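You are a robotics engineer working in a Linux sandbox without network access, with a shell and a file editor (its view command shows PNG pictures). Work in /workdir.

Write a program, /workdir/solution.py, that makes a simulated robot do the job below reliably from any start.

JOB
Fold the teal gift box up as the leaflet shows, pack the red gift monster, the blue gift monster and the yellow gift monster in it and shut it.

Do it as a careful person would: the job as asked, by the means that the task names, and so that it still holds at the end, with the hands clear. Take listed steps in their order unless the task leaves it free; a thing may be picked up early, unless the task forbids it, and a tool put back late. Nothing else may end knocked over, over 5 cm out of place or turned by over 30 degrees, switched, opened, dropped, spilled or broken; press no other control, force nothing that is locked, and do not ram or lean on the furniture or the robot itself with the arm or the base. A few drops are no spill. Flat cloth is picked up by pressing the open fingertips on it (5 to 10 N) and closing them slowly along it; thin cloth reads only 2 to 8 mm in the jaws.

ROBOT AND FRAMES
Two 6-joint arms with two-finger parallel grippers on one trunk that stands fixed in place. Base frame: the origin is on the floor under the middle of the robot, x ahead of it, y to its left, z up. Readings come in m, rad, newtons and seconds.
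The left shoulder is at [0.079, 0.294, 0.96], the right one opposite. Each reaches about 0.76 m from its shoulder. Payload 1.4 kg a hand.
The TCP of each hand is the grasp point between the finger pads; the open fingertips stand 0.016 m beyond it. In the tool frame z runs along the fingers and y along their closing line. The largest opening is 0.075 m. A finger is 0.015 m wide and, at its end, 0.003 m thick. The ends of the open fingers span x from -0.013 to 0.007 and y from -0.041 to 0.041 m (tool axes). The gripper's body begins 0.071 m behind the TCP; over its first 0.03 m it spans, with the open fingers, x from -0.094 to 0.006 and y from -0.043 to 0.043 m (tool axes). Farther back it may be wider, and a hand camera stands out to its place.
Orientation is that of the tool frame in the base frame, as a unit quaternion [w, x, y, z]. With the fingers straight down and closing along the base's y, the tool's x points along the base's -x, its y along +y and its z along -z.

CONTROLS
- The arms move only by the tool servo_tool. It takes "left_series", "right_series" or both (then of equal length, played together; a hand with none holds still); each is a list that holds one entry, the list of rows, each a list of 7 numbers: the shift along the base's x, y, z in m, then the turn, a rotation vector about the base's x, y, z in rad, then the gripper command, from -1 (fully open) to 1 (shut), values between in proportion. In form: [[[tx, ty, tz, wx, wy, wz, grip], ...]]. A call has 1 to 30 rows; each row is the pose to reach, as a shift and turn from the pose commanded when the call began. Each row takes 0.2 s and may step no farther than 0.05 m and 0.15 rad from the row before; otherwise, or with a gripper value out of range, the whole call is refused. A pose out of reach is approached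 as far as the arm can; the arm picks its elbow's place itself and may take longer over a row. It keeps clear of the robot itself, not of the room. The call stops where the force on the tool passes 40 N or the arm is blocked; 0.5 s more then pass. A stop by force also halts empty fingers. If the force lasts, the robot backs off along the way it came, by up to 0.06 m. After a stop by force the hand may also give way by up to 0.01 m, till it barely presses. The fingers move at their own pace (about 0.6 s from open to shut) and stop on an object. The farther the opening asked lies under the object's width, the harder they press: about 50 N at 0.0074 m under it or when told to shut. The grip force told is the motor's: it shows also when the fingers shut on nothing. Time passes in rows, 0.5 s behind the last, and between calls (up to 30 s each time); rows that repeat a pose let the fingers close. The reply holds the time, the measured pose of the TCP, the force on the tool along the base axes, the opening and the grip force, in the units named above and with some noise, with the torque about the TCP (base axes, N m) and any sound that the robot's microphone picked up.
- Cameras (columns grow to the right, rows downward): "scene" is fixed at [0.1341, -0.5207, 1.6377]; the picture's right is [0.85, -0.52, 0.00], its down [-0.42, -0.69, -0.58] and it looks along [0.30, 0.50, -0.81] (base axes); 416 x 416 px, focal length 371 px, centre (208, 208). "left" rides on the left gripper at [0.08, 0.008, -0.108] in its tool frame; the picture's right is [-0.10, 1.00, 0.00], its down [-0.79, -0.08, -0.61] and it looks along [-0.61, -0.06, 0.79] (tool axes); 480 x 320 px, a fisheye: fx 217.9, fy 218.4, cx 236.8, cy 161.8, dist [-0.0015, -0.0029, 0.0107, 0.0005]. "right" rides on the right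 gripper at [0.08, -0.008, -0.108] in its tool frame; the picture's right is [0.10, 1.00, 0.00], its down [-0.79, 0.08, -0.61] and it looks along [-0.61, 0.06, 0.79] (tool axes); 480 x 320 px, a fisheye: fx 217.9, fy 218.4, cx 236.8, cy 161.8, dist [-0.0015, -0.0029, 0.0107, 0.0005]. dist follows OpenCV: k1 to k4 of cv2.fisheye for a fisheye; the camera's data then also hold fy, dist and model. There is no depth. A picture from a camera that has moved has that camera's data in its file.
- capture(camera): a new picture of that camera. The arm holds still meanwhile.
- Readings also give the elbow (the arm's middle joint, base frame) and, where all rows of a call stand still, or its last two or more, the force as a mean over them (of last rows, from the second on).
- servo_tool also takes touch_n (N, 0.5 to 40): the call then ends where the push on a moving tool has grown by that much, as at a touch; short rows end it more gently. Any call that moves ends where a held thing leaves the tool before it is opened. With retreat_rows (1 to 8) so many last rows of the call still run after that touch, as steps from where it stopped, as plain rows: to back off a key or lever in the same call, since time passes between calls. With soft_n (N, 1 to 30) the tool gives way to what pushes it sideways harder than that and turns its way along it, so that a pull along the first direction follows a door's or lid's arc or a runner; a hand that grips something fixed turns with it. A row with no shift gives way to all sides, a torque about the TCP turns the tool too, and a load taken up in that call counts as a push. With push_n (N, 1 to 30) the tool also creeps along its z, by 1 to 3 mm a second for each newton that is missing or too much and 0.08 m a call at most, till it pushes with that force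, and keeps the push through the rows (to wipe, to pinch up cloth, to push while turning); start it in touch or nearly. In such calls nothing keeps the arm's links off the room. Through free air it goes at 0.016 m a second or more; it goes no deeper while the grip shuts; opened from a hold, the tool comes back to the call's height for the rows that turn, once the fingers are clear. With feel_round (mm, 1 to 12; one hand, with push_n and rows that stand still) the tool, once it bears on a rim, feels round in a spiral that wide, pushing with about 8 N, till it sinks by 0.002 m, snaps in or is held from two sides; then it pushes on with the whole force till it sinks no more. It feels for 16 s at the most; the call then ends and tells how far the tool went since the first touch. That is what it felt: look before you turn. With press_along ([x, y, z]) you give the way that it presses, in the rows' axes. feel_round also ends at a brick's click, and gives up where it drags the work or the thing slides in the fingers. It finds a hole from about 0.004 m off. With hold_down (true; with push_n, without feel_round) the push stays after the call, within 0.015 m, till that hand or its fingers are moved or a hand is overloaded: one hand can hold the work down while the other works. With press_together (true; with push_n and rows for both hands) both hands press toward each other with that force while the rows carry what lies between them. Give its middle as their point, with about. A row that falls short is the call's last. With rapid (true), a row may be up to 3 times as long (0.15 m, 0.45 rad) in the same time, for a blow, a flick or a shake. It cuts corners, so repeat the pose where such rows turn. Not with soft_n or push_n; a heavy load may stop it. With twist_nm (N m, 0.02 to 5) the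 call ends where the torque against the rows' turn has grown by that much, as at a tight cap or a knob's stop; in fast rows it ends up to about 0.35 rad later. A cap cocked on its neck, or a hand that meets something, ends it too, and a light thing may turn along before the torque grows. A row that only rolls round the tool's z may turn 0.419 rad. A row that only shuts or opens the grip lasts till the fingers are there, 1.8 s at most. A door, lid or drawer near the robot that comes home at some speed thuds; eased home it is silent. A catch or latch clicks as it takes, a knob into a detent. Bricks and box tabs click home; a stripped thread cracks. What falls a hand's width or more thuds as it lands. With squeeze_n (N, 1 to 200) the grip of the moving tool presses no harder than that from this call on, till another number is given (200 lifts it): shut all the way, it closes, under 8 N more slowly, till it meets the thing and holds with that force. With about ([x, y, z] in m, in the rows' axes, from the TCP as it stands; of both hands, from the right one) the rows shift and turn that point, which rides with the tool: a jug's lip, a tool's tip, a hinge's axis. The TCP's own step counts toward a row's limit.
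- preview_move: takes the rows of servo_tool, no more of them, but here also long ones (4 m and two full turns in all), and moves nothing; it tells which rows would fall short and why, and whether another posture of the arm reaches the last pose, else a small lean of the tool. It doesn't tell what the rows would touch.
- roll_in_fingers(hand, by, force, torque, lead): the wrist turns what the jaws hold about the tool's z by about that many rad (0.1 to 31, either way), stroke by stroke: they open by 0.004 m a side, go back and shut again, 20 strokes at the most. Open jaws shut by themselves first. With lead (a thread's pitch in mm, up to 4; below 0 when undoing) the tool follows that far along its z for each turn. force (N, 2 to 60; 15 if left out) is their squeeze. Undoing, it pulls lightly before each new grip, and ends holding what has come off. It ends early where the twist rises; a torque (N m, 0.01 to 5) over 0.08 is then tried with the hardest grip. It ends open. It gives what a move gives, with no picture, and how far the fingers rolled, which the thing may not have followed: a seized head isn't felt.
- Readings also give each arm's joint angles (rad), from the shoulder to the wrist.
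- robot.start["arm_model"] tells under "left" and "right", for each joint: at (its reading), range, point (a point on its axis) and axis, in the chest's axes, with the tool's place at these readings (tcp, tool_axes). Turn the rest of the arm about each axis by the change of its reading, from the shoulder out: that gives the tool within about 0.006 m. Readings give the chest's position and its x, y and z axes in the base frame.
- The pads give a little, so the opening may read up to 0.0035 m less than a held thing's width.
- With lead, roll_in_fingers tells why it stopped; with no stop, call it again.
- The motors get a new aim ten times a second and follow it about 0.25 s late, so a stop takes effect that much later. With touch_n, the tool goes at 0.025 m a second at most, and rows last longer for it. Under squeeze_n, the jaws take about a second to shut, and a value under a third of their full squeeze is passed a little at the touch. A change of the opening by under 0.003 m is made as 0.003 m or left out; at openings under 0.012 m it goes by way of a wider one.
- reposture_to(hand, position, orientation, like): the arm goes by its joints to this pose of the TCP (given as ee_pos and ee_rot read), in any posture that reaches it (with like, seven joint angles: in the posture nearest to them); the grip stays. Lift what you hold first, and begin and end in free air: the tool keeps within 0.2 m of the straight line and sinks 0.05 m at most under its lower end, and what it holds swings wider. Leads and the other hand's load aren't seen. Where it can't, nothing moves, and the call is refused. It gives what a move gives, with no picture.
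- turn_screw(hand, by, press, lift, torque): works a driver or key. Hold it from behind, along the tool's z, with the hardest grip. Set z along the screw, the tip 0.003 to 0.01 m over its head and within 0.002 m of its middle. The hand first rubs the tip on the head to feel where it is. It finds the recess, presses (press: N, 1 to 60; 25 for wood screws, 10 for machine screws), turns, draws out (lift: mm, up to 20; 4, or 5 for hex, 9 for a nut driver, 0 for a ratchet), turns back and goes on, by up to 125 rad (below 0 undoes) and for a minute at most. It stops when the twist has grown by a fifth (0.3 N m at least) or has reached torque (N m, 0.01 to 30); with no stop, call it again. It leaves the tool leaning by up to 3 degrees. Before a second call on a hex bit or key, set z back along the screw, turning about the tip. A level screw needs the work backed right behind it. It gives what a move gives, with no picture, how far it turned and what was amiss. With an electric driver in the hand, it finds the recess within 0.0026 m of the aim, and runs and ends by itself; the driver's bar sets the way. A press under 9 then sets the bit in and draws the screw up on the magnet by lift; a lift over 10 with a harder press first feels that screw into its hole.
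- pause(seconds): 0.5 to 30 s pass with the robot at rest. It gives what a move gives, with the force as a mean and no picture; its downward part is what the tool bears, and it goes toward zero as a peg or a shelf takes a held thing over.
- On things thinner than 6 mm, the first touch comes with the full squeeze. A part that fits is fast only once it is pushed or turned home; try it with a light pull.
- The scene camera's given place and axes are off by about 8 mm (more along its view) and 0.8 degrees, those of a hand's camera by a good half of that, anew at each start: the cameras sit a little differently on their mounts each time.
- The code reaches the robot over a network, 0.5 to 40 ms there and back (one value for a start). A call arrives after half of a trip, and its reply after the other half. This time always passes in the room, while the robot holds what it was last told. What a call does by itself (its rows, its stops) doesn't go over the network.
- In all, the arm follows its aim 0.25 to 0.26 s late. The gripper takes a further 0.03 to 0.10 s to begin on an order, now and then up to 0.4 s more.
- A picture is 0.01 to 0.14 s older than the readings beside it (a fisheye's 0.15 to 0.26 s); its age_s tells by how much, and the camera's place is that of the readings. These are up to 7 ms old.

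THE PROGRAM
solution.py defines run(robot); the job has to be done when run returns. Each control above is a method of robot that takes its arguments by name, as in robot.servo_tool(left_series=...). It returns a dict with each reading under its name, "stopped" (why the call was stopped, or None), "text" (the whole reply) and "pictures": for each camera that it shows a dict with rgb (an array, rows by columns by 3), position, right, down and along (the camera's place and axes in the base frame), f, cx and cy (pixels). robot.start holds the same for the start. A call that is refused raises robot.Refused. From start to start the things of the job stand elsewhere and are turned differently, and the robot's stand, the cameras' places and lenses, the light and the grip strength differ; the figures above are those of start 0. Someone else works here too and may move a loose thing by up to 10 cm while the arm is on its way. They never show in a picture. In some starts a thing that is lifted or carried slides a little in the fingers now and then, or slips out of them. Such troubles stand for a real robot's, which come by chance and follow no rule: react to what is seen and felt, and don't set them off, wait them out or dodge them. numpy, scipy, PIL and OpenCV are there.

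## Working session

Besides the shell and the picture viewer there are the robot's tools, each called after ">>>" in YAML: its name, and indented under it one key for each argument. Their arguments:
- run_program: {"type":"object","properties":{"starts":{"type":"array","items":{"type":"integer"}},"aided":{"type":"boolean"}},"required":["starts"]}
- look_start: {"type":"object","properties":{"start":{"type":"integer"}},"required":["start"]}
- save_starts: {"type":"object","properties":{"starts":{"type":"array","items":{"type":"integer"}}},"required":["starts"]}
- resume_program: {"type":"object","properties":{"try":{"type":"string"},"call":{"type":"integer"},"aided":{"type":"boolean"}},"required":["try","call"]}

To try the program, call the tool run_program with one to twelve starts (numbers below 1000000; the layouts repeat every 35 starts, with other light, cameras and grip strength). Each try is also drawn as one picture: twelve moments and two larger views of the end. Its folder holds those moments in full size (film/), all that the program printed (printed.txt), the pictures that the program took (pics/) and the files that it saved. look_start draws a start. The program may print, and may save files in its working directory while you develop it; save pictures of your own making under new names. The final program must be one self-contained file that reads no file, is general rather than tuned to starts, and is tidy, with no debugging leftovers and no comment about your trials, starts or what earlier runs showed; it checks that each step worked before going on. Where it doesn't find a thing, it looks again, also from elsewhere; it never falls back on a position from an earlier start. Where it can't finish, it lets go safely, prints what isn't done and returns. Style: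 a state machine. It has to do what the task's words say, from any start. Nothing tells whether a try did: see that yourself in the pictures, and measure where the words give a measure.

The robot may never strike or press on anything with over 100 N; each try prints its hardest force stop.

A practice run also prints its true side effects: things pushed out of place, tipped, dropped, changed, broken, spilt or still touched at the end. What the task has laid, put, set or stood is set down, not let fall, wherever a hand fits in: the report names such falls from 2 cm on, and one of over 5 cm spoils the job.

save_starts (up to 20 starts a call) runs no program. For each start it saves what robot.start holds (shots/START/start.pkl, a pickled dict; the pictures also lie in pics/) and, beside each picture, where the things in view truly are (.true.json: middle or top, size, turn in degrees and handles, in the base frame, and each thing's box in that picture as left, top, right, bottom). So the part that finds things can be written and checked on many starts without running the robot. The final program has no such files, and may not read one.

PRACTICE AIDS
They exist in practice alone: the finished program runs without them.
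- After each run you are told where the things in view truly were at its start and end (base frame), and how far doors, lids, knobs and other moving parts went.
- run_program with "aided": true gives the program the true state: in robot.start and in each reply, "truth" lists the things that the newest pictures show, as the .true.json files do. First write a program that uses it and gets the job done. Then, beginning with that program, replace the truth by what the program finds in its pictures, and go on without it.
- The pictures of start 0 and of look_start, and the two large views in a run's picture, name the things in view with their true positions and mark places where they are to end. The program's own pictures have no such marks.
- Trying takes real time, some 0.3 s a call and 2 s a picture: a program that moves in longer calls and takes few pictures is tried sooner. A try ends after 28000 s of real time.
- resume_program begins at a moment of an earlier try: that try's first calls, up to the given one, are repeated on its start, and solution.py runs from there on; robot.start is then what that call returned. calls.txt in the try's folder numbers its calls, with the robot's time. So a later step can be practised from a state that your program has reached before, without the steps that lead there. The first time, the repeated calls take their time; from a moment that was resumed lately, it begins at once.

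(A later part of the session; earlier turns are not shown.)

```bash
cd /workdir; ls runs/106_start170/pics | grep png | tail -32 | tr '\n' ' '; echo; grep -n "" runs/106_start170/calls.txt | sed -n 345,400p | cut -c1-170
```

```text
357_left.png 363_left.png 364_right.png 368_left.png 375_left.png 376_right.png 379_left.png 387_left.png 388_right.png 392_right.png 395_right.png 402_left.png 412_left.png 413_right.png 417_right.png 420_right.png 431_left.png 432_right.png 437_right.png 440_right.png 447_left.png 456_left.png 457_right.png 461_right.png 464_right.png 471_left.png 481_left.png 482_right.png 485_left.png 486_right.png 500_left.png 501_right.png 
345:345 558.1 s capture
346:346 558.1 s capture
347:347 559.9 s servo_tool
348:348 561.9 s servo_tool
349:349 563.4 s pause
350:350 563.4 s capture
351:351 565.1 s servo_tool
352:352 566.6 s pause
353:353 566.6 s capture
354:354 567.8 s servo_tool
355:355 568.7 s servo_tool
356:356 569.5 s servo_tool
357:357 574.8 s servo_tool
358:358 579.0 s servo_tool
359:359 580.5 s pause
360:360 580.5 s capture
361:361 581.9 s servo_tool
362:362 582.9 s servo_tool
363:363 583.9 s servo_tool
364:364 585.6 s servo_tool
365:365 587.4 s servo_tool
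366:366 588.9 s servo_tool
367:367 591.7 s servo_tool
368:368 593.2 s pause
369:369 593.2 s capture
370:370 593.3 s capture
371:371 595.0 s servo_tool
372:372 596.8 s servo_tool
373:373 598.3 s pause
374:374 598.3 s capture
375:375 599.9 s servo_tool
376:376 601.5 s pause
377:377 601.5 s capture
378:378 602.6 s servo_tool
379:379 603.6 s servo_tool
380:380 604.5 s servo_tool
381:381 612.0 s servo_tool
382:382 613.2 s servo_tool
383:383 614.3 s servo_tool
384:384 615.2 s servo_tool
385:385 616.4 s servo_tool
386:386 618.3 s servo_tool
387:387 619.9 s pause
388:388 619.9 s capture
389:389 619.9 s capture
390:390 621.8 s servo_tool
391:391 624.0 s servo_tool
392:392 625.5 s pause
393:393 625.5 s capture
394:394 627.2 s servo_tool
395:395 628.7 s pause
396:396 628.8 s capture
397:397 630.0 s servo_tool
398:398 630.9 s servo_tool
399:399 631.8 s servo_tool
400:400 637.0 s servo_tool
```

```bash
cd /workdir; grep -n "def pack" -A75 solution.py | head -150
```

```text
1787:    def pack(self, colour):
1788-        """The right hand carries a monster into the box, which the left hand's camera watches."""
1789-        L, R = self.arms
1790-        others = np.array([at for name, at in self.monsters.items() if name != colour] + [(0, 0, 0)])
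1791-        spot = max(SPOTS, key=lambda spot: min(44, norm((self.box.frame(spot) - others)[:, :2]).min()))
1792-
1793-        def take(high, yaw, lean, **k):
1794-            return Way(WORLD, at + (0, 0, 3 + high), aim(0, lean, 0, yaw), point=(-3, 0, 6), margin=-100, **k)
1795-
1796-        def put(high, lean, **k):
1797-            return Way(self.box.frame, spot + (0, 0, 21 + high), aim(0, max(lean, 15 + 24 * self.lean), 0, -12), point=(-3, 0, 6), **k)
1798-
1799-        def ways(arm, yaw, lean):
1800-            return [take(75, yaw, lean, gap=wide, slack=2), take(0, yaw, lean, slack=2), take(80, yaw, lean), put(80, lean), put(0, lean, slack=2)]
1801-
1802-        def bother(yaw, lean):
1803-            """How near the open fingers would be to other things, and how far the hand would turn and lean."""
1804-            fingers = on_table(*at[:2], yaw)(list(product((wide / 2 + 6, -wide / 2 - 6), (0, 30), [0])))[:, None]
1805-            room = min(norm((fingers - self.box.rim())[..., :2]).min(), norm((fingers - others)[..., :2]).min() - 24)
1806-            askew = abs(wrap(4 * (yaw - self.table.tray[2]))) / 3 + 20 * abs(cos(yaw - self.table.tray[2]))
1807-            return 10 * max(0, 12 - room) + abs(wrap(yaw - radial + 90)) + askew + abs(lean - 27) + 300 * meets_trunk(take(0, yaw, lean, gap=wide).tool(), 12)
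1808-
1809-        def aimed(at):
1810-            """Where to grip a monster that shows here, and how wide to open; in the box the fingers must pass the walls."""
1811-            x, y, z = self.box.frame.local(at)
1812-            return (self.box.frame((np.clip(x, -42, 42), np.clip(y, -38, 40), z)), 56) if abs(x) < 85 and abs(y) < 70 else (at, OPEN)
1813-
1814-        def holding():
1815-            return 8 < R.opening < 52
1816-        self.move({L: self.gaze(L, self.box.frame((0, 40, 20)), 45, 10, far=250)})
1817-        if not self.robot:
1818-            self.packed, self.monsters = self.packed | {colour}, self.monsters | {colour: self.box.frame(spot)}
1819-            return self.move({R: [put(80, 25), put(0, 25, slack=2), put(80, 25)]})
1820-        at, wide = aimed(self.find(colour))
1821-        if colour in self.packed:
1822-            return None
1823-        radial = np.degrees(np.arctan2(*(at[:2] - R.shoulder)[::-1]))
1824-        grips = sorted(product(self.table.tray[2] + np.arange(0, 360, 22.5), (25, 35, 15, 45, 5, -10, -25)), key=lambda grip: bother(*grip))
1825-        _, yaw, lean = self.first_able(ways, ((R, *grip) for grip in grips[3 * max(0, self.tries["pack", colour] - 2):]))
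1826-        self.expect()
1827-        self.move({R: take(75, yaw, lean, gap=OPEN)})
1828-        seen = self.monsters.pop(colour)
1829-        self.spot_monsters(self.capture(R))
1830-        if colour not in self.monsters or norm(self.monsters[colour] - seen) > 20:
1831-            raise Halt(f"the {colour} monster is not where it was")
1832-        at, wide = aimed(self.monsters.pop(colour))
1833-        self.move({R: take(45 if wide < OPEN else 30, yaw, lean, gap=wide, stay=1)})
1834-        self.settle(R)
1835-        self.move({R: [take(0, yaw, lean, step=10), take(0, yaw, lean, gap=0, stay=6)]}, squeeze_n=LIGHT_SQUEEZE)
1836-        try:
1837-            self.move({R: [take(80, yaw, lean, step=25, slack=30), put(80, lean)] * holding()}, hold=2)
1838-            if not holding():
1839-                raise Halt(f"the {colour} monster is not in the hand")
1840-            if not self.locate(self.capture(L)):
1841-                raise Halt("the box cannot be made out")
1842-            self.move({R: [put(80, lean), put(42, lean, step=20, stay=1)]})
1843-            self.settle(R)
1844-        except Halt:
1845-            if holding():
1846-                R.relax()
1847-                self.move({R: [take(80, yaw, lean, slack=30, escape=True), take(0, yaw, lean, step=12, stay=1, escape=True)]})
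1848-            raise
1849-        self.move({R: [put(0, lean, step=10, stay=1)]})
1850-        self.move({R: put(0, lean, gap=56, stay=4)})
1851-        self.move({R: put(90, lean, step=25, slack=30)}, squeeze_n=FULL_SQUEEZE)
1852-
1853-    def on_lid(self, wall, lid, d=122, off=0, force=0, drag=0, **k):
1854-        """The left fingertips on the outside of the lid, d from its crease."""
1855-        B, F = self.box.frame, self.box.bent({"back wall": wall, "lid": lid}).panel("lid")
1856-        R = aim(np.interp(wall + lid, (40, 90, 160), (82, 60, 35)), np.interp(wall + lid, (40, 120), (38, 20)), 0, -90)
1857-        return Way(B, B.local(F((0, 123 + d, -off))), R, 0, push=B.R.T @ F.R @ (0, -drag, force), **k)
1858-
1859-    def astride(self, lid, force, ahead=0, gap=70, **k):
1860-        """The left hand's front fingertip on the lid, and the other behind the back wall."""
1861-        B, F = self.box.frame, self.box.bent({"back wall": 90, "lid": lid}).panel("lid")
1862-        tilt = np.interp(lid, (0, 35, 50, 60, 70, 80, 90), (60, 43, 43, 42, 38, 33, 25))
```

```bash
cd /workdir; cat > sheet_end.py <<'E'
import sys,glob,os,cv2,numpy as np
run=sys.argv[1]
dirs=sorted(glob.glob(f'runs/{run}_start*'))
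def colours(im):
    h=cv2.cvtColor(im,cv2.COLOR_BGR2HSV); H,S,V=[h[...,i].astype(int) for i in range(3)]
    return ((S>150)&(V>60)&((H<5)|(H>172))).sum(),((S>130)&(H>104)&(H<125)&(V>50)).sum()
tiles=[]
for d in dirs:
    ps=sorted(glob.glob(d+'/pics/*.png'))
    L=[p for p in ps if p.endswith('left.png')]
    R=[p for p in ps if p.endswith('right.png')]
    # last left picture with red visible in numbers
    cand=None
    for p in L[-6:]:
        r,b=colours(cv2.imread(p))
        if r>60 and b>60: cand=p
    row=[]
    for p in (cand or L[-3],L[-1],R[-1]):
        im=cv2.resize(cv2.imread(p),(330,220),interpolation=cv2.INTER_AREA)
        cv2.putText(im,d[-3:]+' '+os.path.basename(p)[:-4],(4,14),0,0.45,(255,255,255),1)
        row.append(im)
    tiles.append(np.hstack(row[:2]))
for k in range(0,len(tiles),12):
    t=tiles[k:k+12]
    if len(t)%2: t.append(np.zeros_like(t[0]))
    cv2.imwrite(f'/tmp/end_{run}.png',np.vstack([np.hstack(t[i:i+2]) for i in range(0,len(t),2)]))
E
python3 sheet_end.py 106
python3 - <<'E'
import cv2,numpy as np,glob,os
d='/workdir/runs/106_start170/pics/'
n=['412_left','413_right','417_right','420_right','431_left','432_right','437_right','440_right','447_left']
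ims=[]
for k in n:
    im=cv2.imread(d+k+'.png'); cv2.putText(im,k,(4,14),0,0.5,(255,255,255),1); ims.append(im)
cv2.imwrite('/tmp/p170.png',np.vstack([np.hstack(ims[i:i+3]) for i in (0,3,6)]))
E
```

```text
(no output)
```

View /tmp/end_106.png

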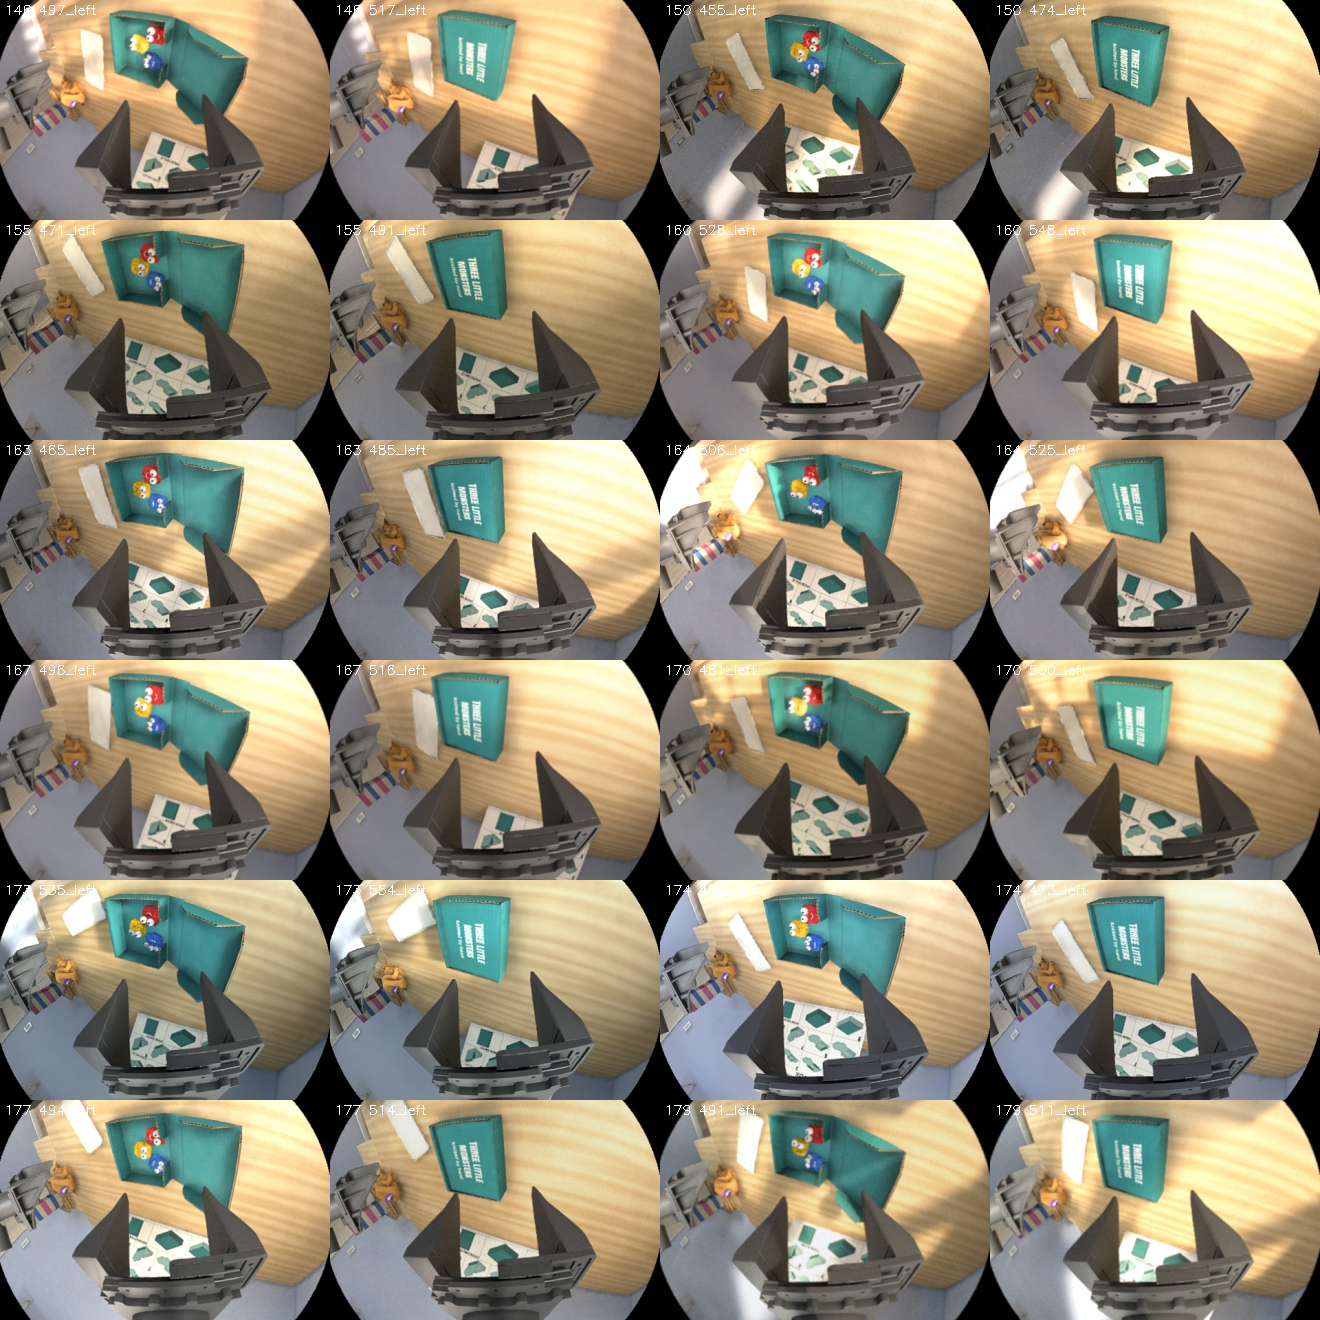

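View /tmp/p170.png

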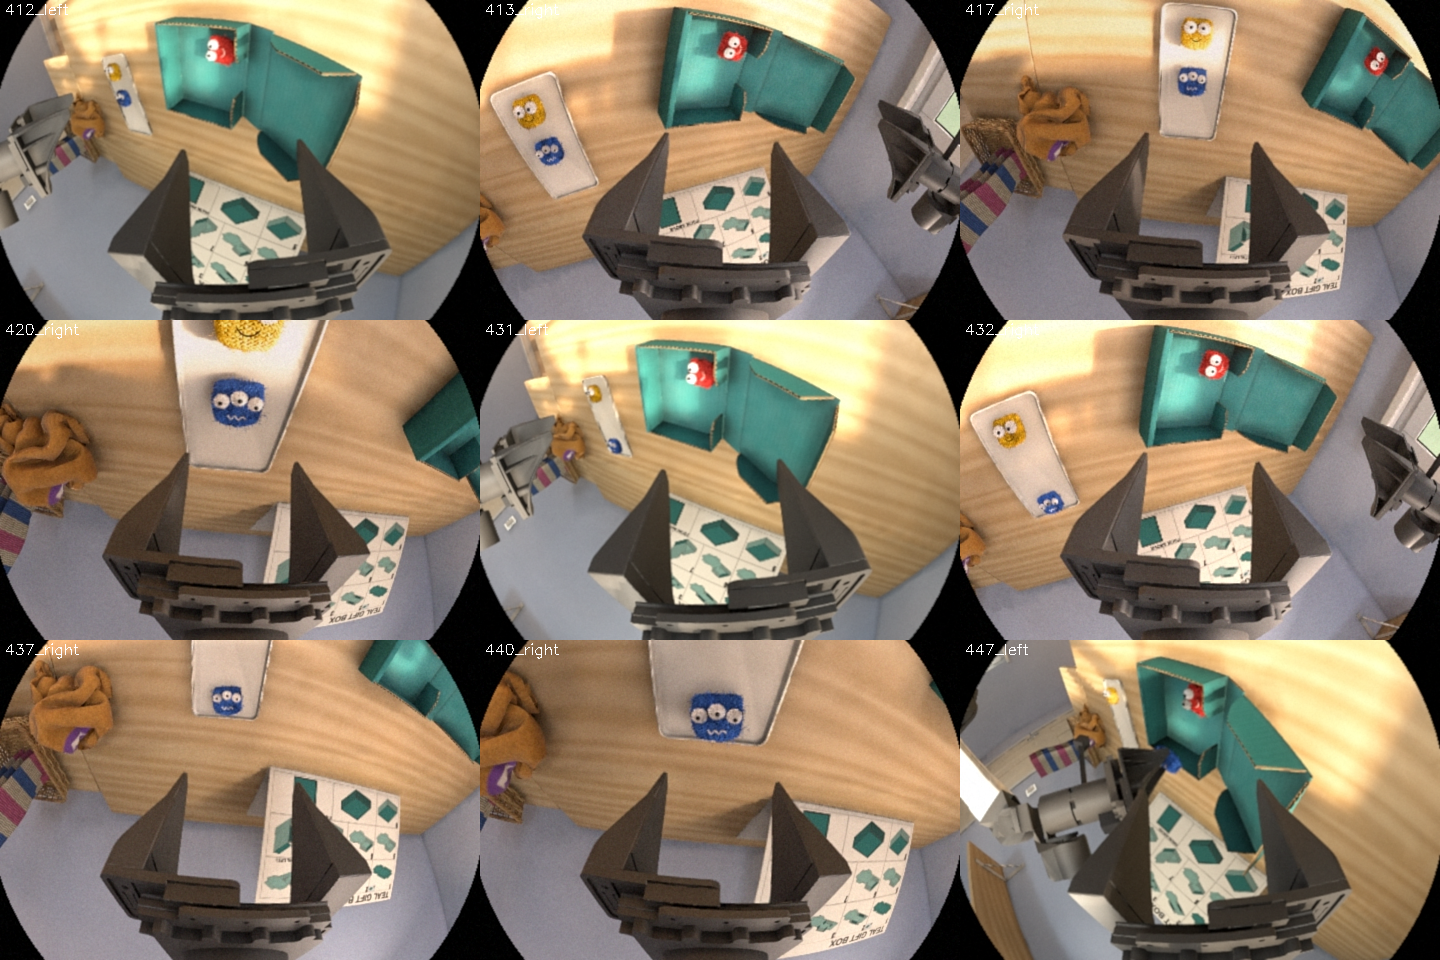

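```bash
cd /workdir; cmp solution.py runs/106_start170/solution.py && echo same; grep -nE "open\(|pickle|imwrite|imread|truth|np\.load|np\.save|TODO|XXX|debug|start [0-9]|trial|earlier run" solution.py; echo ---; grep -n "print(" solution.py; echo ---; grep -nE "#" solution.py | cut -c1-190
```

```text
same
---
1175:            print(f"The step '{' '.join(state)}' was broken off: {trouble}")
1184:        print(f"Not done: the step '{' '.join(self.todo())}' and all that follow it; not packed: {', '.join(left) or 'none'}; the box is not shut.")
---
20:# Lengths are in millimetres, angles in degrees and forces in newtons unless said otherwise.
117:# ---------------------------------------------------------------- arms
120:STIFFNESS = np.array([80, 80, 80, 10, 10, 10]) * 1e3    # N mm per radian
122:ELBOW_BENT = 0.4    # radians; a straighter elbow gains no reach
123:JOINT_ROOM = np.array([0.04, 0.04, 0.24, 0.04, 0.04, 0.04])    # radians that planned poses keep from the joints' ends
124:MAX_LEAD = 100.0    # a command much farther from the tool than this counts as blocked
415:# ---------------------------------------------------------------- the box
417:# Box axes: origin under the base's middle, +x to the right, +y toward the lid.
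418:# Each panel is given on the flat blank: parent, a point of its crease, the way from the crease outward, outline.
541:# ---------------------------------------------------------------- seeing the box
543:WOOD = np.array([173.0, 144, 106])    # the table's colour in white light
545:MONSTER = 20    # how high a monster's middle lies
653:        pure = g - b > 0.44 * r if colour == "yellow" else tinted[colour]    # orange is not yellow
751:# ---------------------------------------------------------------- the cameras
753:BACKLASH = np.array([5, 2, 0.7, 1.5, 1.5, 1.8]) * 1e-3    # radians
754:WIDE = 20, 14, 10, 10, 7, 5, 3.5, 2.5, 1.7, 1.2, 0.9, 0.7, 0.7    # pixels by which a fit reaches out, round by round
756:TIPS = np.array([(6.8, -39, 14), (6.8, 39, 14)])    # the open fingers' ends as the hand's camera sees them
966:        elif norm((self.box.place - doubted) * (1, 1, 3)) > 10:    # unless a look from the lookouts has just borne this place out
972:# ---------------------------------------------------------------- the table and what lies on it
977:TRAY = np.array([125, 55])    # half its length and width
1113:# ---------------------------------------------------------------- the job
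1132:# The stages of the job: where the box usually stands for each, and its steps.
1144:SPOTS = np.array([(-39, 30, 0), (39, 30, 0), (0, -12, 0)])    # for the monsters, clear of the wings and the flap
1146:CREASING = 12    # rows for which a side is held down; a crease sets with time
1156:        self.tries, self.balked = Counter(), Counter()    # how often each state was begun, and broken off in a row
1277:        if self.tries[step] in (2, 4) and self.box.angles["lid flap"] < 40:    # a step that keeps failing is tried at another place
1290:    # ------------------------------------------------------------ getting to know the table
1326:    # ------------------------------------------------------------ moving the box
1400:    # ------------------------------------------------------------ sides and ears
1567:    # ------------------------------------------------------------ front wall
1660:        loosen = [pinch(0, pull=1.5, rows=2), pinch(11.5, pull=1.5, rows=2, stay=2), pinch(11.5)]    # the inner wall must slide, but not spring off
1690:    # ------------------------------------------------------------ back wall, wings and flap
1743:        self.sagged = True    # the back wall gives way a little to the rocking, and has to be bent again
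1773:    # ------------------------------------------------------------ packing and shutting
1904:        firm = np.interp(self.box.angles["lid"], (25, 50), (3, 1.9))    # a lid that has been shut before gives more easily
```

```bash
cd /workdir; grep -nE "^class |^def |^    def " solution.py | sed -n '/class Job/,$p' | cut -c1-120; sed -n '1862,1940p' solution.py
```

```text
1149:class Job(Seer):
1152:    def __init__(self, robot):
1158:    def hands(self, name):
1162:    def step(self, state, *about):
1165:    def advance(self, state):
1181:    def give_up(self):
1186:    def back_off(self):
1200:    def todo(self):
1222:    def rehearse(self, step):
1238:    def workable(self, place):
1246:    def best_place(self, elsewhere=False):
1267:    def inspect(self):
1292:    def survey(self):
1314:    def study(self):
1329:    def park(arm):
1333:    def nearest(self, point):
1337:    def push(self):
1363:    def first_able(ways, choices, skip=0):
1370:    def drag(self):
1402:    def scoop(self):
1422:    def raise_sides(self):
1448:    def gripped(arm, least=1):
1452:    def beside(self, arm):
1456:    def hover(self, at, R):
1459:    def hold(self, at, R, force=12):
1464:    def let_go(arm):
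1468:    def insist(self, arm, way, along, beyond=0):
1475:    def press_side(self, hand):
1500:    def turn_ear(self, hand, which):
1523:    def fold_ear(self, hand, which):
1569:    def take_wall(self, arm, grip):
1576:    def tip_forward(self):
1590:    def on_front(self, wall, top=0, fold=0, y=-176):
1594:    def roll_wall(self, holder):
1630:    def prop_wall(self, holder):
1643:    def front_wall(self):
1664:    def press_tabs(self, arm, at, R, meanwhile):
1681:    def seat(self):
1692:    def back_wall(self):
1707:    def raise_wings(self):
1726:    def press_wing(self, hand):
1752:    def lid_flap(self):
1775:    def find(self, colour):
1787:    def pack(self, colour):
1853:    def on_lid(self, wall, lid, d=122, off=0, force=0, drag=0, **k):
1859:    def astride(self, lid, force, ahead=0, gap=70, **k):
1866:    def lower_lid(self, force):
1900:    def shut(self):
1921:    def press_lid(self):
1931:def run(robot):
        tilt = np.interp(lid, (0, 35, 50, 60, 70, 80, 90), (60, 43, 43, 42, 38, 33, 25))
        R = aim(tilt, np.interp(lid, (0, 30), (27, 20)), 0, -90)
        return Way(B, B.local(F((0, 177, 0))), R, gap, -1, B.R.T @ F.R @ (0, 0, force) - (0, ahead, 0), **k)

    def lower_lid(self, force):
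        """The left hand stands the back wall up and leans the lid over the box, which the right hand holds down."""
        L, R = self.arms
        wall, lid = self.box.angles["back wall"], max(0, self.box.angles["lid"])

        def weigh(back=0, high=0, force=0, **k):
            return Way(self.box.frame, (82, -20 - back, 51 + high), aim(-66, 5, 0, -90), 0, push=(-force / 7, 0, -force), margin=-26, **k)

        def shifted(way, *by):
            way.at = way.at + self.box.frame.R @ by
            return way

        def fresh():
            """Shut fingers raise a lid that is still straight by its far end, and open as they bend it."""
            rise = [(wall + (90 - wall) * k, lid, np.interp(k, (0, 0.4, 1), (118, 100, 56)), 0.9 * k + 1.3 * k * k) for k in np.linspace(0, 1, 9)]
            return [[shifted(self.on_lid(wall, lid, 118, 20), -30, 36, np.interp(wall + lid, (30, 90), (110, 30)))],
                    [shifted(self.on_lid(wall, lid, 118, 20, stay=2), -30, 36, 0), self.on_lid(wall, lid, 118, 20, step=20)],
                    [self.on_lid(*at, force=f, drag=0.8 * f) for *at, f in rise],
                    [self.astride(lid + 5 + (30 - lid) * k, 3.5, gap=70 * k) for k in np.linspace(0.15, 1, 7)] + [self.astride(47, 3.2, rows=2)]]

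        def creased():
            """Open fingers come from behind at a lid that has been bent before."""
            back = 70 + 49 * cos(wall) + (80 - 49 * sin(wall)) * cos(wall + lid) / sin(wall + lid)
            return [[shifted(self.astride(55, 0), 0, max(back, 20) + np.interp(wall + lid, (50, 100), (110, 40)), 95)],
                    [shifted(self.astride(55, 0, step=20, stay=1), 0, max(back, 20), 0)],
                    [shifted(self.astride(55, 0.8 * force * k, np.sin(np.pi * k)), 0, max(back, 20) * (1 - k), 0) for k in np.linspace(0.1, 1, 10)]]
        paths = creased if lid > 12 else fresh
        self.ready({L: paths()[0], R: weigh(0, 60)})
        self.expect({"back wall": 88, "lid": 95, "lid flap": 85})
        self.move({L: paths()[1], R: [weigh(0, 20, stay=1), weigh(step=8), weigh(force=11, rows=3)]})
        for path in paths()[2:]:
            self.move({L: path})
        self.move({R: [weigh(rows=3), weigh(15, 6, step=10), weigh(100, 15)]})

    def shut(self):
        """The right hand bends the lid's flap in behind the front wall, and the left hand presses the lid down."""
        L, R = self.arms
        start, press = self.box.angles["lid flap"], self.astride
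        firm = np.interp(self.box.angles["lid"], (25, 50), (3, 1.9))    # a lid that has been shut before gives more easily
        self.lower_lid(firm)
        B = self.box.frame

        def steer(flap, force=0, lid=62, off=0, high=0, **k):
            edge = B.local(self.box.bent({"back wall": 90, "lid": lid}).panel("lid flap", flap)((0, 301, 0)))
            return Way(B, edge + (5, -off, high), aim(-np.interp(flap, (70, 118), (10, 26)), 15, 0, -90), 0, push=(0, force, 0), point=(0, 5, 3), **k)
        self.move({R: steer(start, off=35, stay=1), L: press(59, firm, rows=3)})
        bend = [steer(start + (118 - start) * k, 6.5 * k, 62 + 3 * k) for k in np.linspace(0, 1, 7)]
        self.move({R: [steer(start, off=10, step=13)] + bend, L: [press(59, firm, rows=3)] + [press(59 + 3 * k, firm, 4.5 * k) for k in np.linspace(0, 1, 7)]}, hold=1)
        self.insist(R, bend[-1], B.R[:, 1], -5)
        self.move({R: steer(118, 5.5, 66, rows=3), L: press(72, 10, 3, rows=3)})
        self.move({R: steer(118, 4, 65, off=4, high=2, rows=3), L: press(80, 15, 2, rows=3)}, hold=1)
        self.move({R: [steer(118, 2, 65, off=14, high=14, rows=3), steer(118, 0, 65, off=55, high=30, rows=3)], L: [press(84, 14, 1, rows=3), press(88, 10, rows=3)]})
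        self.move({L: press(90, 12, rows=2)}, hold=1)
        self.move({L: [press(90, 0, rows=3), Way(B, (0, 80, 150), aim(25, 20, 0, -90), OPEN)]})

    def press_lid(self):
        """Presses down a lid that is in but not home."""
        L = self.left
        self.move({self.right: self.park(self.right)})
        self.ready({L: self.astride(50, 0)})
        self.expect({"back wall": 88, "lid": 95})
        self.move({L: [self.astride(75, 2, step=8), self.astride(92, 14, rows=3, stay=2), self.astride(92, 0, rows=3),
                       Way(self.box.frame, (0, 80, 150), aim(25, 20, 0, -90), OPEN)]})


def run(robot):
    job, state = Job(robot), ("survey",)
    while state[0] not in ("done", "give_up"):
        state = job.advance(state)
    if state[0] == "give_up":
        job.give_up()
```

>>> run_program:
  starts: [172,161,175,176,178,180,147,149,152,157,166,168]
  aided: false

```text
start 172: the program ran to its end; ended at 834 s after 508 calls; force stops 0; side effects: none; picture: runs/107_start172/film.png
truly, at the start (base frame, m): teal gift box middle [0.437, 0.215, 0.741], turned 10.0 degrees; gift monster middle [0.258, -0.001, 0.76], turned -164.0 degrees; teal gift box inside top [0.437, 0.216, 0.743], turned 10.0 degrees; gift monster middle [0.281, -0.079, 0.759], turned -164.0 degrees; gift monster middle [0.304, -0.155, 0.76], turned -164.0 degrees; gift tray middle [0.281, -0.078, 0.745], turned -164.0 degrees; teal gift box left side middle [0.325, 0.195, 0.741], turned to 0.0 degrees (shut 90.0, open 0.0); teal gift box left front ear middle [0.343, 0.097, 0.741], turned to -0.0 degrees (shut 90.0, open 0.0); teal gift box left back ear middle [0.309, 0.292, 0.741], turned to 0.0 degrees (shut 90.0, open 0.0); teal gift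 box front wall middle [0.454, 0.117, 0.741], turned to -0.0 degrees (shut 90.0, open 0.0); teal gift box back wall middle [0.42, 0.312, 0.741], turned to -0.0 degrees (shut 90.0, open 0.0); teal gift box wall top middle [0.459, 0.09, 0.741], turned to -0.0 degrees (shut 90.0, open 0.0); teal gift box inner wall middle [0.464, 0.063, 0.741], turned to -0.0 degrees (shut 90.0, open 0.0); teal gift box left lid wing middle [0.302, 0.389, 0.741], turned to 0.0 degrees (shut 90.0, open 0.0); teal gift box lid middle [0.404, 0.404, 0.741], turned to 0.0 degrees (shut 90.0, open 0.0); teal gift box right side middle [0.549, 0.234, 0.741], turned to 0.0 degrees (shut 90.0, open 0.0)
truly, at the end (base frame, m): teal gift box wall top middle [0.45, -0.013, 0.791], turned to 82.9 degrees (shut 90.0, open 0.0); teal gift box front wall middle [0.45, -0.016, 0.766], turned to 89.5 degrees (shut 90.0, open 0.0); teal gift box back wall middle [0.444, 0.133, 0.766], turned to 87.6 degrees (shut 90.0, open 0.0); teal gift box inner wall middle [0.449, -0.009, 0.767], turned to 96.2 degrees (shut 90.0, open 0.0); teal gift box lid middle [0.447, 0.065, 0.787], turned to 95.1 degrees (shut 90.0, open 0.0); teal gift box left side middle [0.358, 0.055, 0.766], turned to 90.1 degrees (shut 90.0, open 0.0); teal gift box left lid wing middle [0.364, 0.06, 0.769], turned to 94.5 degrees (shut 90.0, open 0.0); gift tray middle [0.281, -0.078, 0.745], turned -164.0 degrees; teal gift box right side middle [0.535, 0.061, 0.766], turned to 90.6 degrees (shut 90.0, open 0.0); orange jumper middle [0.613, -0.387, 0.769], its own corners (two of the hem, then the upper outer ends) [[0.719, -0.394, 0.744], [0.515, -0.457, 0.743], [0.559, -0.398, 0.743], [0.61, -0.336, 0.743]], the middle of its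 top edge [0.644, -0.441, 0.741], 17% lying open; gift box leaflet middle [0.826, 0.218, 0.873], turned -85.0 degrees
truly, parts that move: teal gift box left side turns from 90 (shut) to 0 (open) degrees: 0 at the start, -0.9 to 161.2 on the way, 90.1 at the end; teal gift box left front ear turns from 90 (shut) to 0 (open) degrees: -0 at the start, -78.9 to 172 on the way, 89.6 at the end; teal gift box left back ear turns from 90 (shut) to 0 (open) degrees: 0 at the start, -78.9 to 172.1 on the way, 89.5 at the end; teal gift box front wall turns from 90 (shut) to 0 (open) degrees: -0 at the start, -0 to 90.6 on the way, 89.5 at the end; teal gift box back wall turns from 90 (shut) to 0 (open) degrees: -0 at the start, -1.8 to 90.5 on the way, 87.6 at the end; teal gift box wall top turns from 90 (shut) to 0 (open) degrees: -0 at the start, -0 to 97.1 on the way, 82.9 at the end; teal gift box inner wall turns from 90 (shut) to 0 (open) degrees: -0 at the start, -0 to 110.2 on the way, 96.2 at the end; teal gift box left lid wing turns from 90 (shut) to 0 (open) degrees: 0 at the start, 0 to 172 on the way, 94.5 at the end
The step 'pack yellow' was broken off: the yellow monster is not in the hand

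start 161: the program ran to its end; ended at 726 s after 452 calls; force stops 0; side effects: none; picture: runs/107_start161/film.png
truly, at the start (base frame, m): teal gift box middle [0.341, 0.238, 0.741], turned 5.0 degrees; gift monster middle [0.494, -0.134, 0.76], turned 71.0 degrees; teal gift box inside top [0.34, 0.24, 0.743], turned 5.0 degrees; gift monster middle [0.417, -0.109, 0.759], turned 72.0 degrees; gift monster middle [0.341, -0.084, 0.76], turned 72.0 degrees; teal gift box front wall middle [0.349, 0.14, 0.741], turned to -0.0 degrees (shut 90.0, open 0.0); teal gift box left side middle [0.227, 0.228, 0.741], turned to 0.0 degrees (shut 90.0, open 0.0); teal gift box wall top middle [0.352, 0.112, 0.741], turned to -0.0 degrees (shut 90.0, open 0.0); teal gift box back wall middle [0.332, 0.337, 0.741], turned to -0.0 degrees (shut 90.0, open 0.0); teal gift box right side middle [0.454, 0.249, 0.741], turned to 0.0 degrees (shut 90.0, open 0.0); teal gift box left front ear middle [0.236, 0.129, 0.741], turned to -0.0 degrees (shut 90.0, open 0.0); teal gift box inner wall middle [0.354, 0.085, 0.741], turned to -0.0 degrees (shut 90.0, open 0.0); teal gift box right front ear middle [0.463, 0.149, 0.741], turned to -0.0 degrees (shut 90.0, open 0.0); teal gift box left back ear middle [0.219, 0.326, 0.741], turned to 0.0 degrees (shut 90.0, open 0.0); teal gift box right back ear middle [0.445, 0.346, 0.741], turned to 0.0 degrees (shut 90.0, open 0.0); teal gift box lid middle [0.323, 0.43, 0.741], turned to 0.0 degrees (shut 90.0, open 0.0)
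truly, at the end (base frame, m): teal gift box wall top middle [0.413, -0.006, 0.791], turned to 84.4 degrees (shut 90.0, open 0.0); teal gift box front wall middle [0.413, -0.009, 0.766], turned to 89.4 degrees (shut 90.0, open 0.0); teal gift box inner wall middle [0.413, -0.002, 0.767], turned to 94.8 degrees (shut 90.0, open 0.0); teal gift box back wall middle [0.417, 0.14, 0.766], turned to 87.6 degrees (shut 90.0, open 0.0); gift tray middle [0.414, -0.115, 0.745], turned 74.0 degrees; teal gift box lid middle [0.415, 0.072, 0.787], turned to 95.1 degrees (shut 90.0, open 0.0); teal gift box left side middle [0.326, 0.067, 0.766], turned to 90.7 degrees (shut 90.0, open 0.0); teal gift box left lid wing middle [0.332, 0.072, 0.768], turned to 94.0 degrees (shut 90.0, open 0.0); teal gift box right side middle [0.504, 0.063, 0.766], turned to 90.4 degrees (shut 90.0, open 0.0); orange jumper middle [0.613, -0.387, 0.769], its own corners (two of the hem, then the upper outer ends) [[0.719, -0.394, 0.744], [0.515, -0.458, 0.743], [0.559, -0.398, 0.743], [0.61, -0.336, 0.743]], the middle of its top edge [0.644, -0.442, 0.741], 17% lying open
truly, parts that move: teal gift box front wall turns from 90 (shut) to 0 (open) degrees: -0 at the start, -0 to 90.7 on the way, 89.4 at the end; teal gift box left side turns from 90 (shut) to 0 (open) degrees: 0 at the start, -2.8 to 161 on the way, 90.7 at the end; teal gift box wall top turns from 90 (shut) to 0 (open) degrees: -0 at the start, -0 to 98.4 on the way, 84.4 at the end; teal gift box back wall turns from 90 (shut) to 0 (open) degrees: -0 at the start, -1.9 to 90.5 on the way, 87.6 at the end; teal gift box right side turns from 90 (shut) to 0 (open) degrees: 0 at the start, -0.1 to 160.1 on the way, 90.4 at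 the end; teal gift box left front ear turns from 90 (shut) to 0 (open) degrees: -0 at the start, -78.8 to 172 on the way, 89.6 at the end; teal gift box inner wall turns from 90 (shut) to 0 (open) degrees: -0 at the start, -0 to 110.1 on the way, 94.8 at the end; teal gift box right front ear turns from 90 (shut) to 0 (open) degrees: -0 at the start, -75.5 to 172 on the way, 89.6 at the end

start 175: the program ran to its end; ended at 860 s after 496 calls; force stops 0; side effects: none; picture: runs/107_start175/film.png
truly, at the start (base frame, m): teal gift box middle [0.521, 0.232, 0.741], turned -28.0 degrees; gift monster middle [0.586, -0.062, 0.76], turned 111.0 degrees; teal gift box inside top [0.522, 0.233, 0.743], turned -28.0 degrees; gift monster middle [0.51, -0.091, 0.759], turned 111.0 degrees; gift monster middle [0.436, -0.12, 0.76], turned 111.0 degrees; teal gift box left front ear middle [0.374, 0.197, 0.741], turned to -0.0 degrees (shut 90.0, open 0.0); teal gift box left side middle [0.421, 0.285, 0.741], turned to 0.0 degrees (shut 90.0, open 0.0); teal gift box front wall middle [0.474, 0.145, 0.741], turned to -0.0 degrees (shut 90.0, open 0.0); teal gift box wall top middle [0.461, 0.12, 0.741], turned to -0.0 degrees (shut 90.0, open 0.0); teal gift box inner wall middle [0.448, 0.096, 0.741], turned to -0.0 degrees (shut 90.0, open 0.0); teal gift box left back ear middle [0.467, 0.372, 0.741], turned to 0.0 degrees (shut 90.0, open 0.0); teal gift box back wall middle [0.567, 0.319, 0.741], turned to -0.0 degrees (shut 90.0, open 0.0); teal gift box right front ear middle [0.574, 0.09, 0.741], turned to -0.0 degrees (shut 90.0, open 0.0); teal gift box left lid wing middle [0.522, 0.453, 0.741], turned to 0.0 degrees (shut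 90.0, open 0.0); teal gift box right side middle [0.621, 0.178, 0.741], turned to 0.0 degrees (shut 90.0, open 0.0); teal gift box lid middle [0.612, 0.401, 0.741], turned to 0.0 degrees (shut 90.0, open 0.0)
truly, at the end (base frame, m): teal gift box wall top middle [0.43, 0.005, 0.791], turned to 82.7 degrees (shut 90.0, open 0.0); teal gift box front wall middle [0.43, 0.001, 0.766], turned to 89.5 degrees (shut 90.0, open 0.0); teal gift box inner wall middle [0.43, 0.008, 0.767], turned to 96.4 degrees (shut 90.0, open 0.0); teal gift box back wall middle [0.434, 0.151, 0.766], turned to 87.6 degrees (shut 90.0, open 0.0); teal gift box lid middle [0.432, 0.083, 0.787], turned to 95.1 degrees (shut 90.0, open 0.0); teal gift box left side middle [0.343, 0.078, 0.766], turned to 91.1 degrees (shut 90.0, open 0.0); teal gift box left lid wing middle [0.349, 0.083, 0.768], turned to 94.2 degrees (shut 90.0, open 0.0); gift tray middle [0.511, -0.091, 0.745], turned 111.0 degrees; teal gift box right side middle [0.521, 0.073, 0.766], turned to 89.7 degrees (shut 90.0, open 0.0)
truly, parts that move: teal gift box left front ear turns from 90 (shut) to 0 (open) degrees: -0 at the start, -78.8 to 172 on the way, 89.6 at the end; teal gift box left side turns from 90 (shut) to 0 (open) degrees: 0 at the start, 0 to 161.2 on the way, 91.1 at the end; teal gift box front wall turns from 90 (shut) to 0 (open) degrees: -0 at the start, -0.1 to 90.6 on the way, 89.5 at the end; teal gift box wall top turns from 90 (shut) to 0 (open) degrees: -0 at the start, -0 to 96.8 on the way, 82.7 at the end; teal gift box inner wall turns from 90 (shut) to 0 (open) degrees: -0 at the start, -0 to 110.1 on the way, 96.4 at the end; teal gift box left back ear turns from 90 (shut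) to 0 (open) degrees: 0 at the start, -78.8 to 172.1 on the way, 89.5 at the end; teal gift box back wall turns from 90 (shut) to 0 (open) degrees: -0 at the start, -1.7 to 90.5 on the way, 87.6 at the end; teal gift box right front ear turns from 90 (shut) to 0 (open) degrees: -0 at the start, -75.9 to 172 on the way, 89.6 at the end

start 176: the program ran to its end; ended at 681 s after 433 calls; force stops 0; side effects: none; picture: runs/107_start176/film.png
truly, at the start (base frame, m): teal gift box middle [0.364, 0.164, 0.741], turned -69.0 degrees; gift monster middle [0.279, -0.219, 0.76], turned -54.0 degrees; teal gift box inside top [0.366, 0.165, 0.743], turned -69.0 degrees; gift monster middle [0.344, -0.171, 0.759], turned -54.0 degrees; gift monster middle [0.409, -0.123, 0.76], turned -54.0 degrees; gift tray middle [0.344, -0.171, 0.745], turned -54.0 degrees; teal gift box front wall middle [0.272, 0.128, 0.741], turned to -0.0 degrees (shut 90.0, open 0.0); teal gift box wall top middle [0.246, 0.118, 0.741], turned to -0.0 degrees (shut 90.0, open 0.0); teal gift box left front ear middle [0.23, 0.233, 0.741], turned to -0.0 degrees (shut 90.0, open 0.0); teal gift box inner wall middle [0.221, 0.108, 0.741], turned to -0.0 degrees (shut 90.0, open 0.0); teal gift box left side middle [0.323, 0.27, 0.741], turned to 0.0 degrees (shut 90.0, open 0.0); teal gift box right front ear middle [0.313, 0.022, 0.741], turned to -0.0 degrees (shut 90.0, open 0.0); teal gift box right side middle [0.406, 0.058, 0.741], turned to 0.0 degrees (shut 90.0, open 0.0); teal gift box back wall middle [0.456, 0.2, 0.741], turned to -0.0 degrees (shut 90.0, open 0.0); teal gift box left back ear middle [0.414, 0.305, 0.741], turned to 0.0 degrees (shut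 90.0, open 0.0); teal gift box right back ear middle [0.497, 0.094, 0.741], turned to 0.0 degrees (shut 90.0, open 0.0)
truly, at the end (base frame, m): teal gift box wall top middle [0.423, -0.028, 0.791], turned to 84.4 degrees (shut 90.0, open 0.0); teal gift box front wall middle [0.423, -0.031, 0.766], turned to 89.4 degrees (shut 90.0, open 0.0); teal gift box inner wall middle [0.423, -0.024, 0.767], turned to 94.8 degrees (shut 90.0, open 0.0); teal gift box back wall middle [0.425, 0.118, 0.766], turned to 87.6 degrees (shut 90.0, open 0.0); teal gift box lid middle [0.424, 0.05, 0.787], turned to 95.1 degrees (shut 90.0, open 0.0); gift tray middle [0.344, -0.171, 0.745], turned -54.0 degrees; teal gift box left side middle [0.335, 0.044, 0.766], turned to 90.6 degrees (shut 90.0, open 0.0); teal gift box left lid wing middle [0.341, 0.049, 0.769], turned to 94.3 degrees (shut 90.0, open 0.0); teal gift box right side middle [0.513, 0.042, 0.766], turned to 90.4 degrees (shut 90.0, open 0.0); gift box leaflet middle [0.829, 0.203, 0.873], turned -80.0 degrees
truly, parts that move: teal gift box front wall turns from 90 (shut) to 0 (open) degrees: -0 at the start, -0 to 90.6 on the way, 89.4 at the end; teal gift box wall top turns from 90 (shut) to 0 (open) degrees: -0 at the start, -0.2 to 98.3 on the way, 84.4 at the end; teal gift box left front ear turns from 90 (shut) to 0 (open) degrees: -0 at the start, -77.8 to 172 on the way, 89.6 at the end; teal gift box inner wall turns from 90 (shut) to 0 (open) degrees: -0 at the start, -0 to 110.1 on the way, 94.8 at the end; teal gift box left side turns from 90 (shut) to 0 (open) degrees: 0 at the start, -1.3 to 160.7 on the way, 90.6 at the end; teal gift box right front ear turns from 90 (shut) to 0 (open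) degrees: -0 at the start, -73.5 to 172 on the way, 89.6 at the end; teal gift box right side turns from 90 (shut) to 0 (open) degrees: 0 at the start, -0.1 to 159.5 on the way, 90.4 at the end; teal gift box back wall turns from 90 (shut) to 0 (open) degrees: -0 at the start, -1.9 to 90.5 on the way, 87.6 at the end

start 178: the program ran to its end; ended at 720 s after 447 calls; force stops 0; side effects: none; picture: runs/107_start178/film.png
truly, at the start (base frame, m): teal gift box middle [0.519, 0.165, 0.741], turned 4.0 degrees; gift monster middle [0.462, -0.144, 0.76], turned -133.0 degrees; teal gift box inside top [0.519, 0.167, 0.743], turned 4.0 degrees; gift monster middle [0.52, -0.2, 0.759], turned -133.0 degrees; gift monster middle [0.579, -0.254, 0.76], turned -133.0 degrees; teal gift box left side middle [0.405, 0.157, 0.741], turned to 0.0 degrees (shut 90.0, open 0.0); teal gift box left front ear middle [0.413, 0.057, 0.741], turned to -0.0 degrees (shut 90.0, open 0.0); teal gift box left back ear middle [0.398, 0.255, 0.741], turned to 0.0 degrees (shut 90.0, open 0.0); teal gift box front wall middle [0.526, 0.067, 0.741], turned to -0.0 degrees (shut 90.0, open 0.0); teal gift box wall top middle [0.528, 0.039, 0.741], turned to -0.0 degrees (shut 90.0, open 0.0); teal gift box inner wall middle [0.53, 0.012, 0.741], turned to -0.0 degrees (shut 90.0, open 0.0); teal gift box back wall middle [0.512, 0.264, 0.741], turned to -0.0 degrees (shut 90.0, open 0.0); teal gift box left lid wing middle [0.402, 0.353, 0.741], turned to 0.0 degrees (shut 90.0, open 0.0); teal gift box lid middle [0.505, 0.357, 0.741], turned to 0.0 degrees (shut 90.0, open 0.0); teal gift box right side middle [0.632, 0.174, 0.741], turned to 0.0 degrees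 (shut 90.0, open 0.0); teal gift box right front ear middle [0.639, 0.074, 0.741], turned to -0.0 degrees (shut 90.0, open 0.0)
truly, at the end (base frame, m): teal gift box middle [0.436, 0.04, 0.741], turned -1.0 degrees; teal gift box wall top middle [0.435, -0.031, 0.791], turned to 87.0 degrees (shut 90.0, open 0.0); teal gift box back wall middle [0.437, 0.115, 0.766], turned to 87.6 degrees (shut 90.0, open 0.0); teal gift box front wall middle [0.435, -0.034, 0.766], turned to 89.4 degrees (shut 90.0, open 0.0); teal gift box inner wall middle [0.435, -0.027, 0.767], turned to 92.4 degrees (shut 90.0, open 0.0); teal gift box lid flap middle [0.435, -0.023, 0.764], turned to 84.3 degrees (shut 90.0, open 0.0); teal gift box lid middle [0.436, 0.047, 0.787], turned to 95.1 degrees (shut 90.0, open 0.0); teal gift box left side middle [0.347, 0.041, 0.766], turned to 90.6 degrees (shut 90.0, open 0.0); teal gift box left lid wing middle [0.353, 0.046, 0.768], turned to 93.6 degrees (shut 90.0, open 0.0); teal gift box right side middle [0.525, 0.039, 0.766], turned to 90.2 degrees (shut 90.0, open 0.0); gift tray middle [0.52, -0.199, 0.745], turned -133.0 degrees
truly, parts that move: teal gift box left side turns from 90 (shut) to 0 (open) degrees: 0 at the start, -2.8 to 161 on the way, 90.6 at the end; teal gift box left front ear turns from 90 (shut) to 0 (open) degrees: -0 at the start, -78.8 to 172 on the way, 89.6 at the end; teal gift box left back ear turns from 90 (shut) to 0 (open) degrees: 0 at the start, -78.8 to 172.1 on the way, 89.5 at the end; teal gift box front wall turns from 90 (shut) to 0 (open) degrees: -0 at the start, -0 to 90.7 on the way, 89.4 at the end; teal gift box wall top turns from 90 (shut) to 0 (open) degrees: -0 at the start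, -0.1 to 98.7 on the way, 87 at the end; teal gift box inner wall turns from 90 (shut) to 0 (open) degrees: -0 at the start, -0 to 110.2 on the way, 92.4 at the end; teal gift box back wall turns from 90 (shut) to 0 (open) degrees: -0 at the start, -1.8 to 90.5 on the way, 87.6 at the end; teal gift box left lid wing turns from 90 (shut) to 0 (open) degrees: 0 at the start, 0 to 172 on the way, 93.6 at the end

start 180: the program ran to its end; ended at 744 s after 459 calls; force stops 1, the hardest at 40 N; side effects: none; picture: runs/107_start180/film.png
truly, at the start (base frame, m): teal gift box middle [0.458, 0.249, 0.741], turned -19.0 degrees; gift monster middle [0.516, -0.106, 0.76], turned 81.0 degrees; teal gift box inside top [0.459, 0.251, 0.743], turned -19.0 degrees; gift monster middle [0.436, -0.093, 0.759], turned 81.0 degrees; gift monster middle [0.357, -0.08, 0.76], turned 81.0 degrees; gift tray middle [0.437, -0.093, 0.745], turned 81.0 degrees; teal gift box left front ear middle [0.319, 0.191, 0.741], turned to -0.0 degrees (shut 90.0, open 0.0); teal gift box left side middle [0.351, 0.286, 0.741], turned to 0.0 degrees (shut 90.0, open 0.0); teal gift box wall top middle [0.417, 0.129, 0.741], turned to -0.0 degrees (shut 90.0, open 0.0); teal gift box front wall middle [0.426, 0.156, 0.741], turned to -0.0 degrees (shut 90.0, open 0.0); teal gift box inner wall middle [0.409, 0.103, 0.741], turned to -0.0 degrees (shut 90.0, open 0.0); teal gift box left back ear middle [0.383, 0.379, 0.741], turned to 0.0 degrees (shut 90.0, open 0.0); teal gift box right front ear middle [0.534, 0.118, 0.741], turned to -0.0 degrees (shut 90.0, open 0.0); teal gift box back wall middle [0.49, 0.343, 0.741], turned to -0.0 degrees (shut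 90.0, open 0.0); teal gift box right side middle [0.566, 0.213, 0.741], turned to 0.0 degrees (shut 90.0, open 0.0); teal gift box left lid wing middle [0.424, 0.467, 0.741], turned to 0.0 degrees (shut 90.0, open 0.0)
truly, at the end (base frame, m): teal gift box middle [0.422, 0.059, 0.741], turned -13.0 degrees; teal gift box inside top [0.422, 0.061, 0.743], turned -13.0 degrees; teal gift box wall top middle [0.406, -0.01, 0.791], turned to 85.1 degrees (shut 90.0, open 0.0); teal gift box left back ear middle [0.377, 0.142, 0.766], turned to 89.7 degrees (shut 90.0, open 0.0); teal gift box front wall middle [0.405, -0.013, 0.766], turned to 89.4 degrees (shut 90.0, open 0.0); teal gift box inner wall middle [0.407, -0.006, 0.767], turned to 94.0 degrees (shut 90.0, open 0.0); teal gift box back wall middle [0.438, 0.132, 0.766], turned to 87.6 degrees (shut 90.0, open 0.0); gift tray middle [0.437, -0.093, 0.745], turned 81.0 degrees; teal gift box lid middle [0.423, 0.066, 0.787], turned to 95.1 degrees (shut 90.0, open 0.0); teal gift box left lid wing middle [0.342, 0.082, 0.768], turned to 93.8 degrees (shut 90.0, open 0.0); teal gift box left side middle [0.335, 0.079, 0.766], turned to 89.7 degrees (shut 90.0, open 0.0); teal gift box right side middle [0.508, 0.04, 0.766], turned to 90.6 degrees (shut 90.0, open 0.0)
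truly, parts that move: teal gift box left front ear turns from 90 (shut) to 0 (open) degrees: -0 at the start, -78.3 to 172 on the way, 89.6 at the end; teal gift box left side turns from 90 (shut) to 0 (open) degrees: 0 at the start, -2.6 to 160.9 on the way, 89.7 at the end; teal gift box wall top turns from 90 (shut) to 0 (open) degrees: -0 at the start, -0 to 98.6 on the way, 85.1 at the end; teal gift box front wall turns from 90 (shut) to 0 (open) degrees: -0 at the start, -0 to 90.7 on the way, 89.4 at the end; teal gift box inner wall turns from 90 (shut) to 0 (open) degrees: -0 at the start, -0 to 110.3 on the way, 94 at the end; teal gift box left back ear turns from 90 (shut) to 0 (open) degrees: 0 at the start, -78.2 to 172.1 on the way, 89.7 at the end; teal gift box right front ear turns from 90 (shut) to 0 (open) degrees: -0 at the start, -75.1 to 172 on the way, 89.6 at the end; teal gift box back wall turns from 90 (shut) to 0 (open) degrees: -0 at the start, -1.8 to 90.5 on the way, 87.6 at the end
The step 'fold_ear right back' was broken off: the move was cut short (stopped in row 5 (right hand): the force on the tool passed its limit at 40 N (the readings are from after the stop); the commanded pose is now the measured one)

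start 147: the program ran to its end; ended at 753 s after 461 calls; force stops 0; side effects: none; picture: runs/107_start147/film.png
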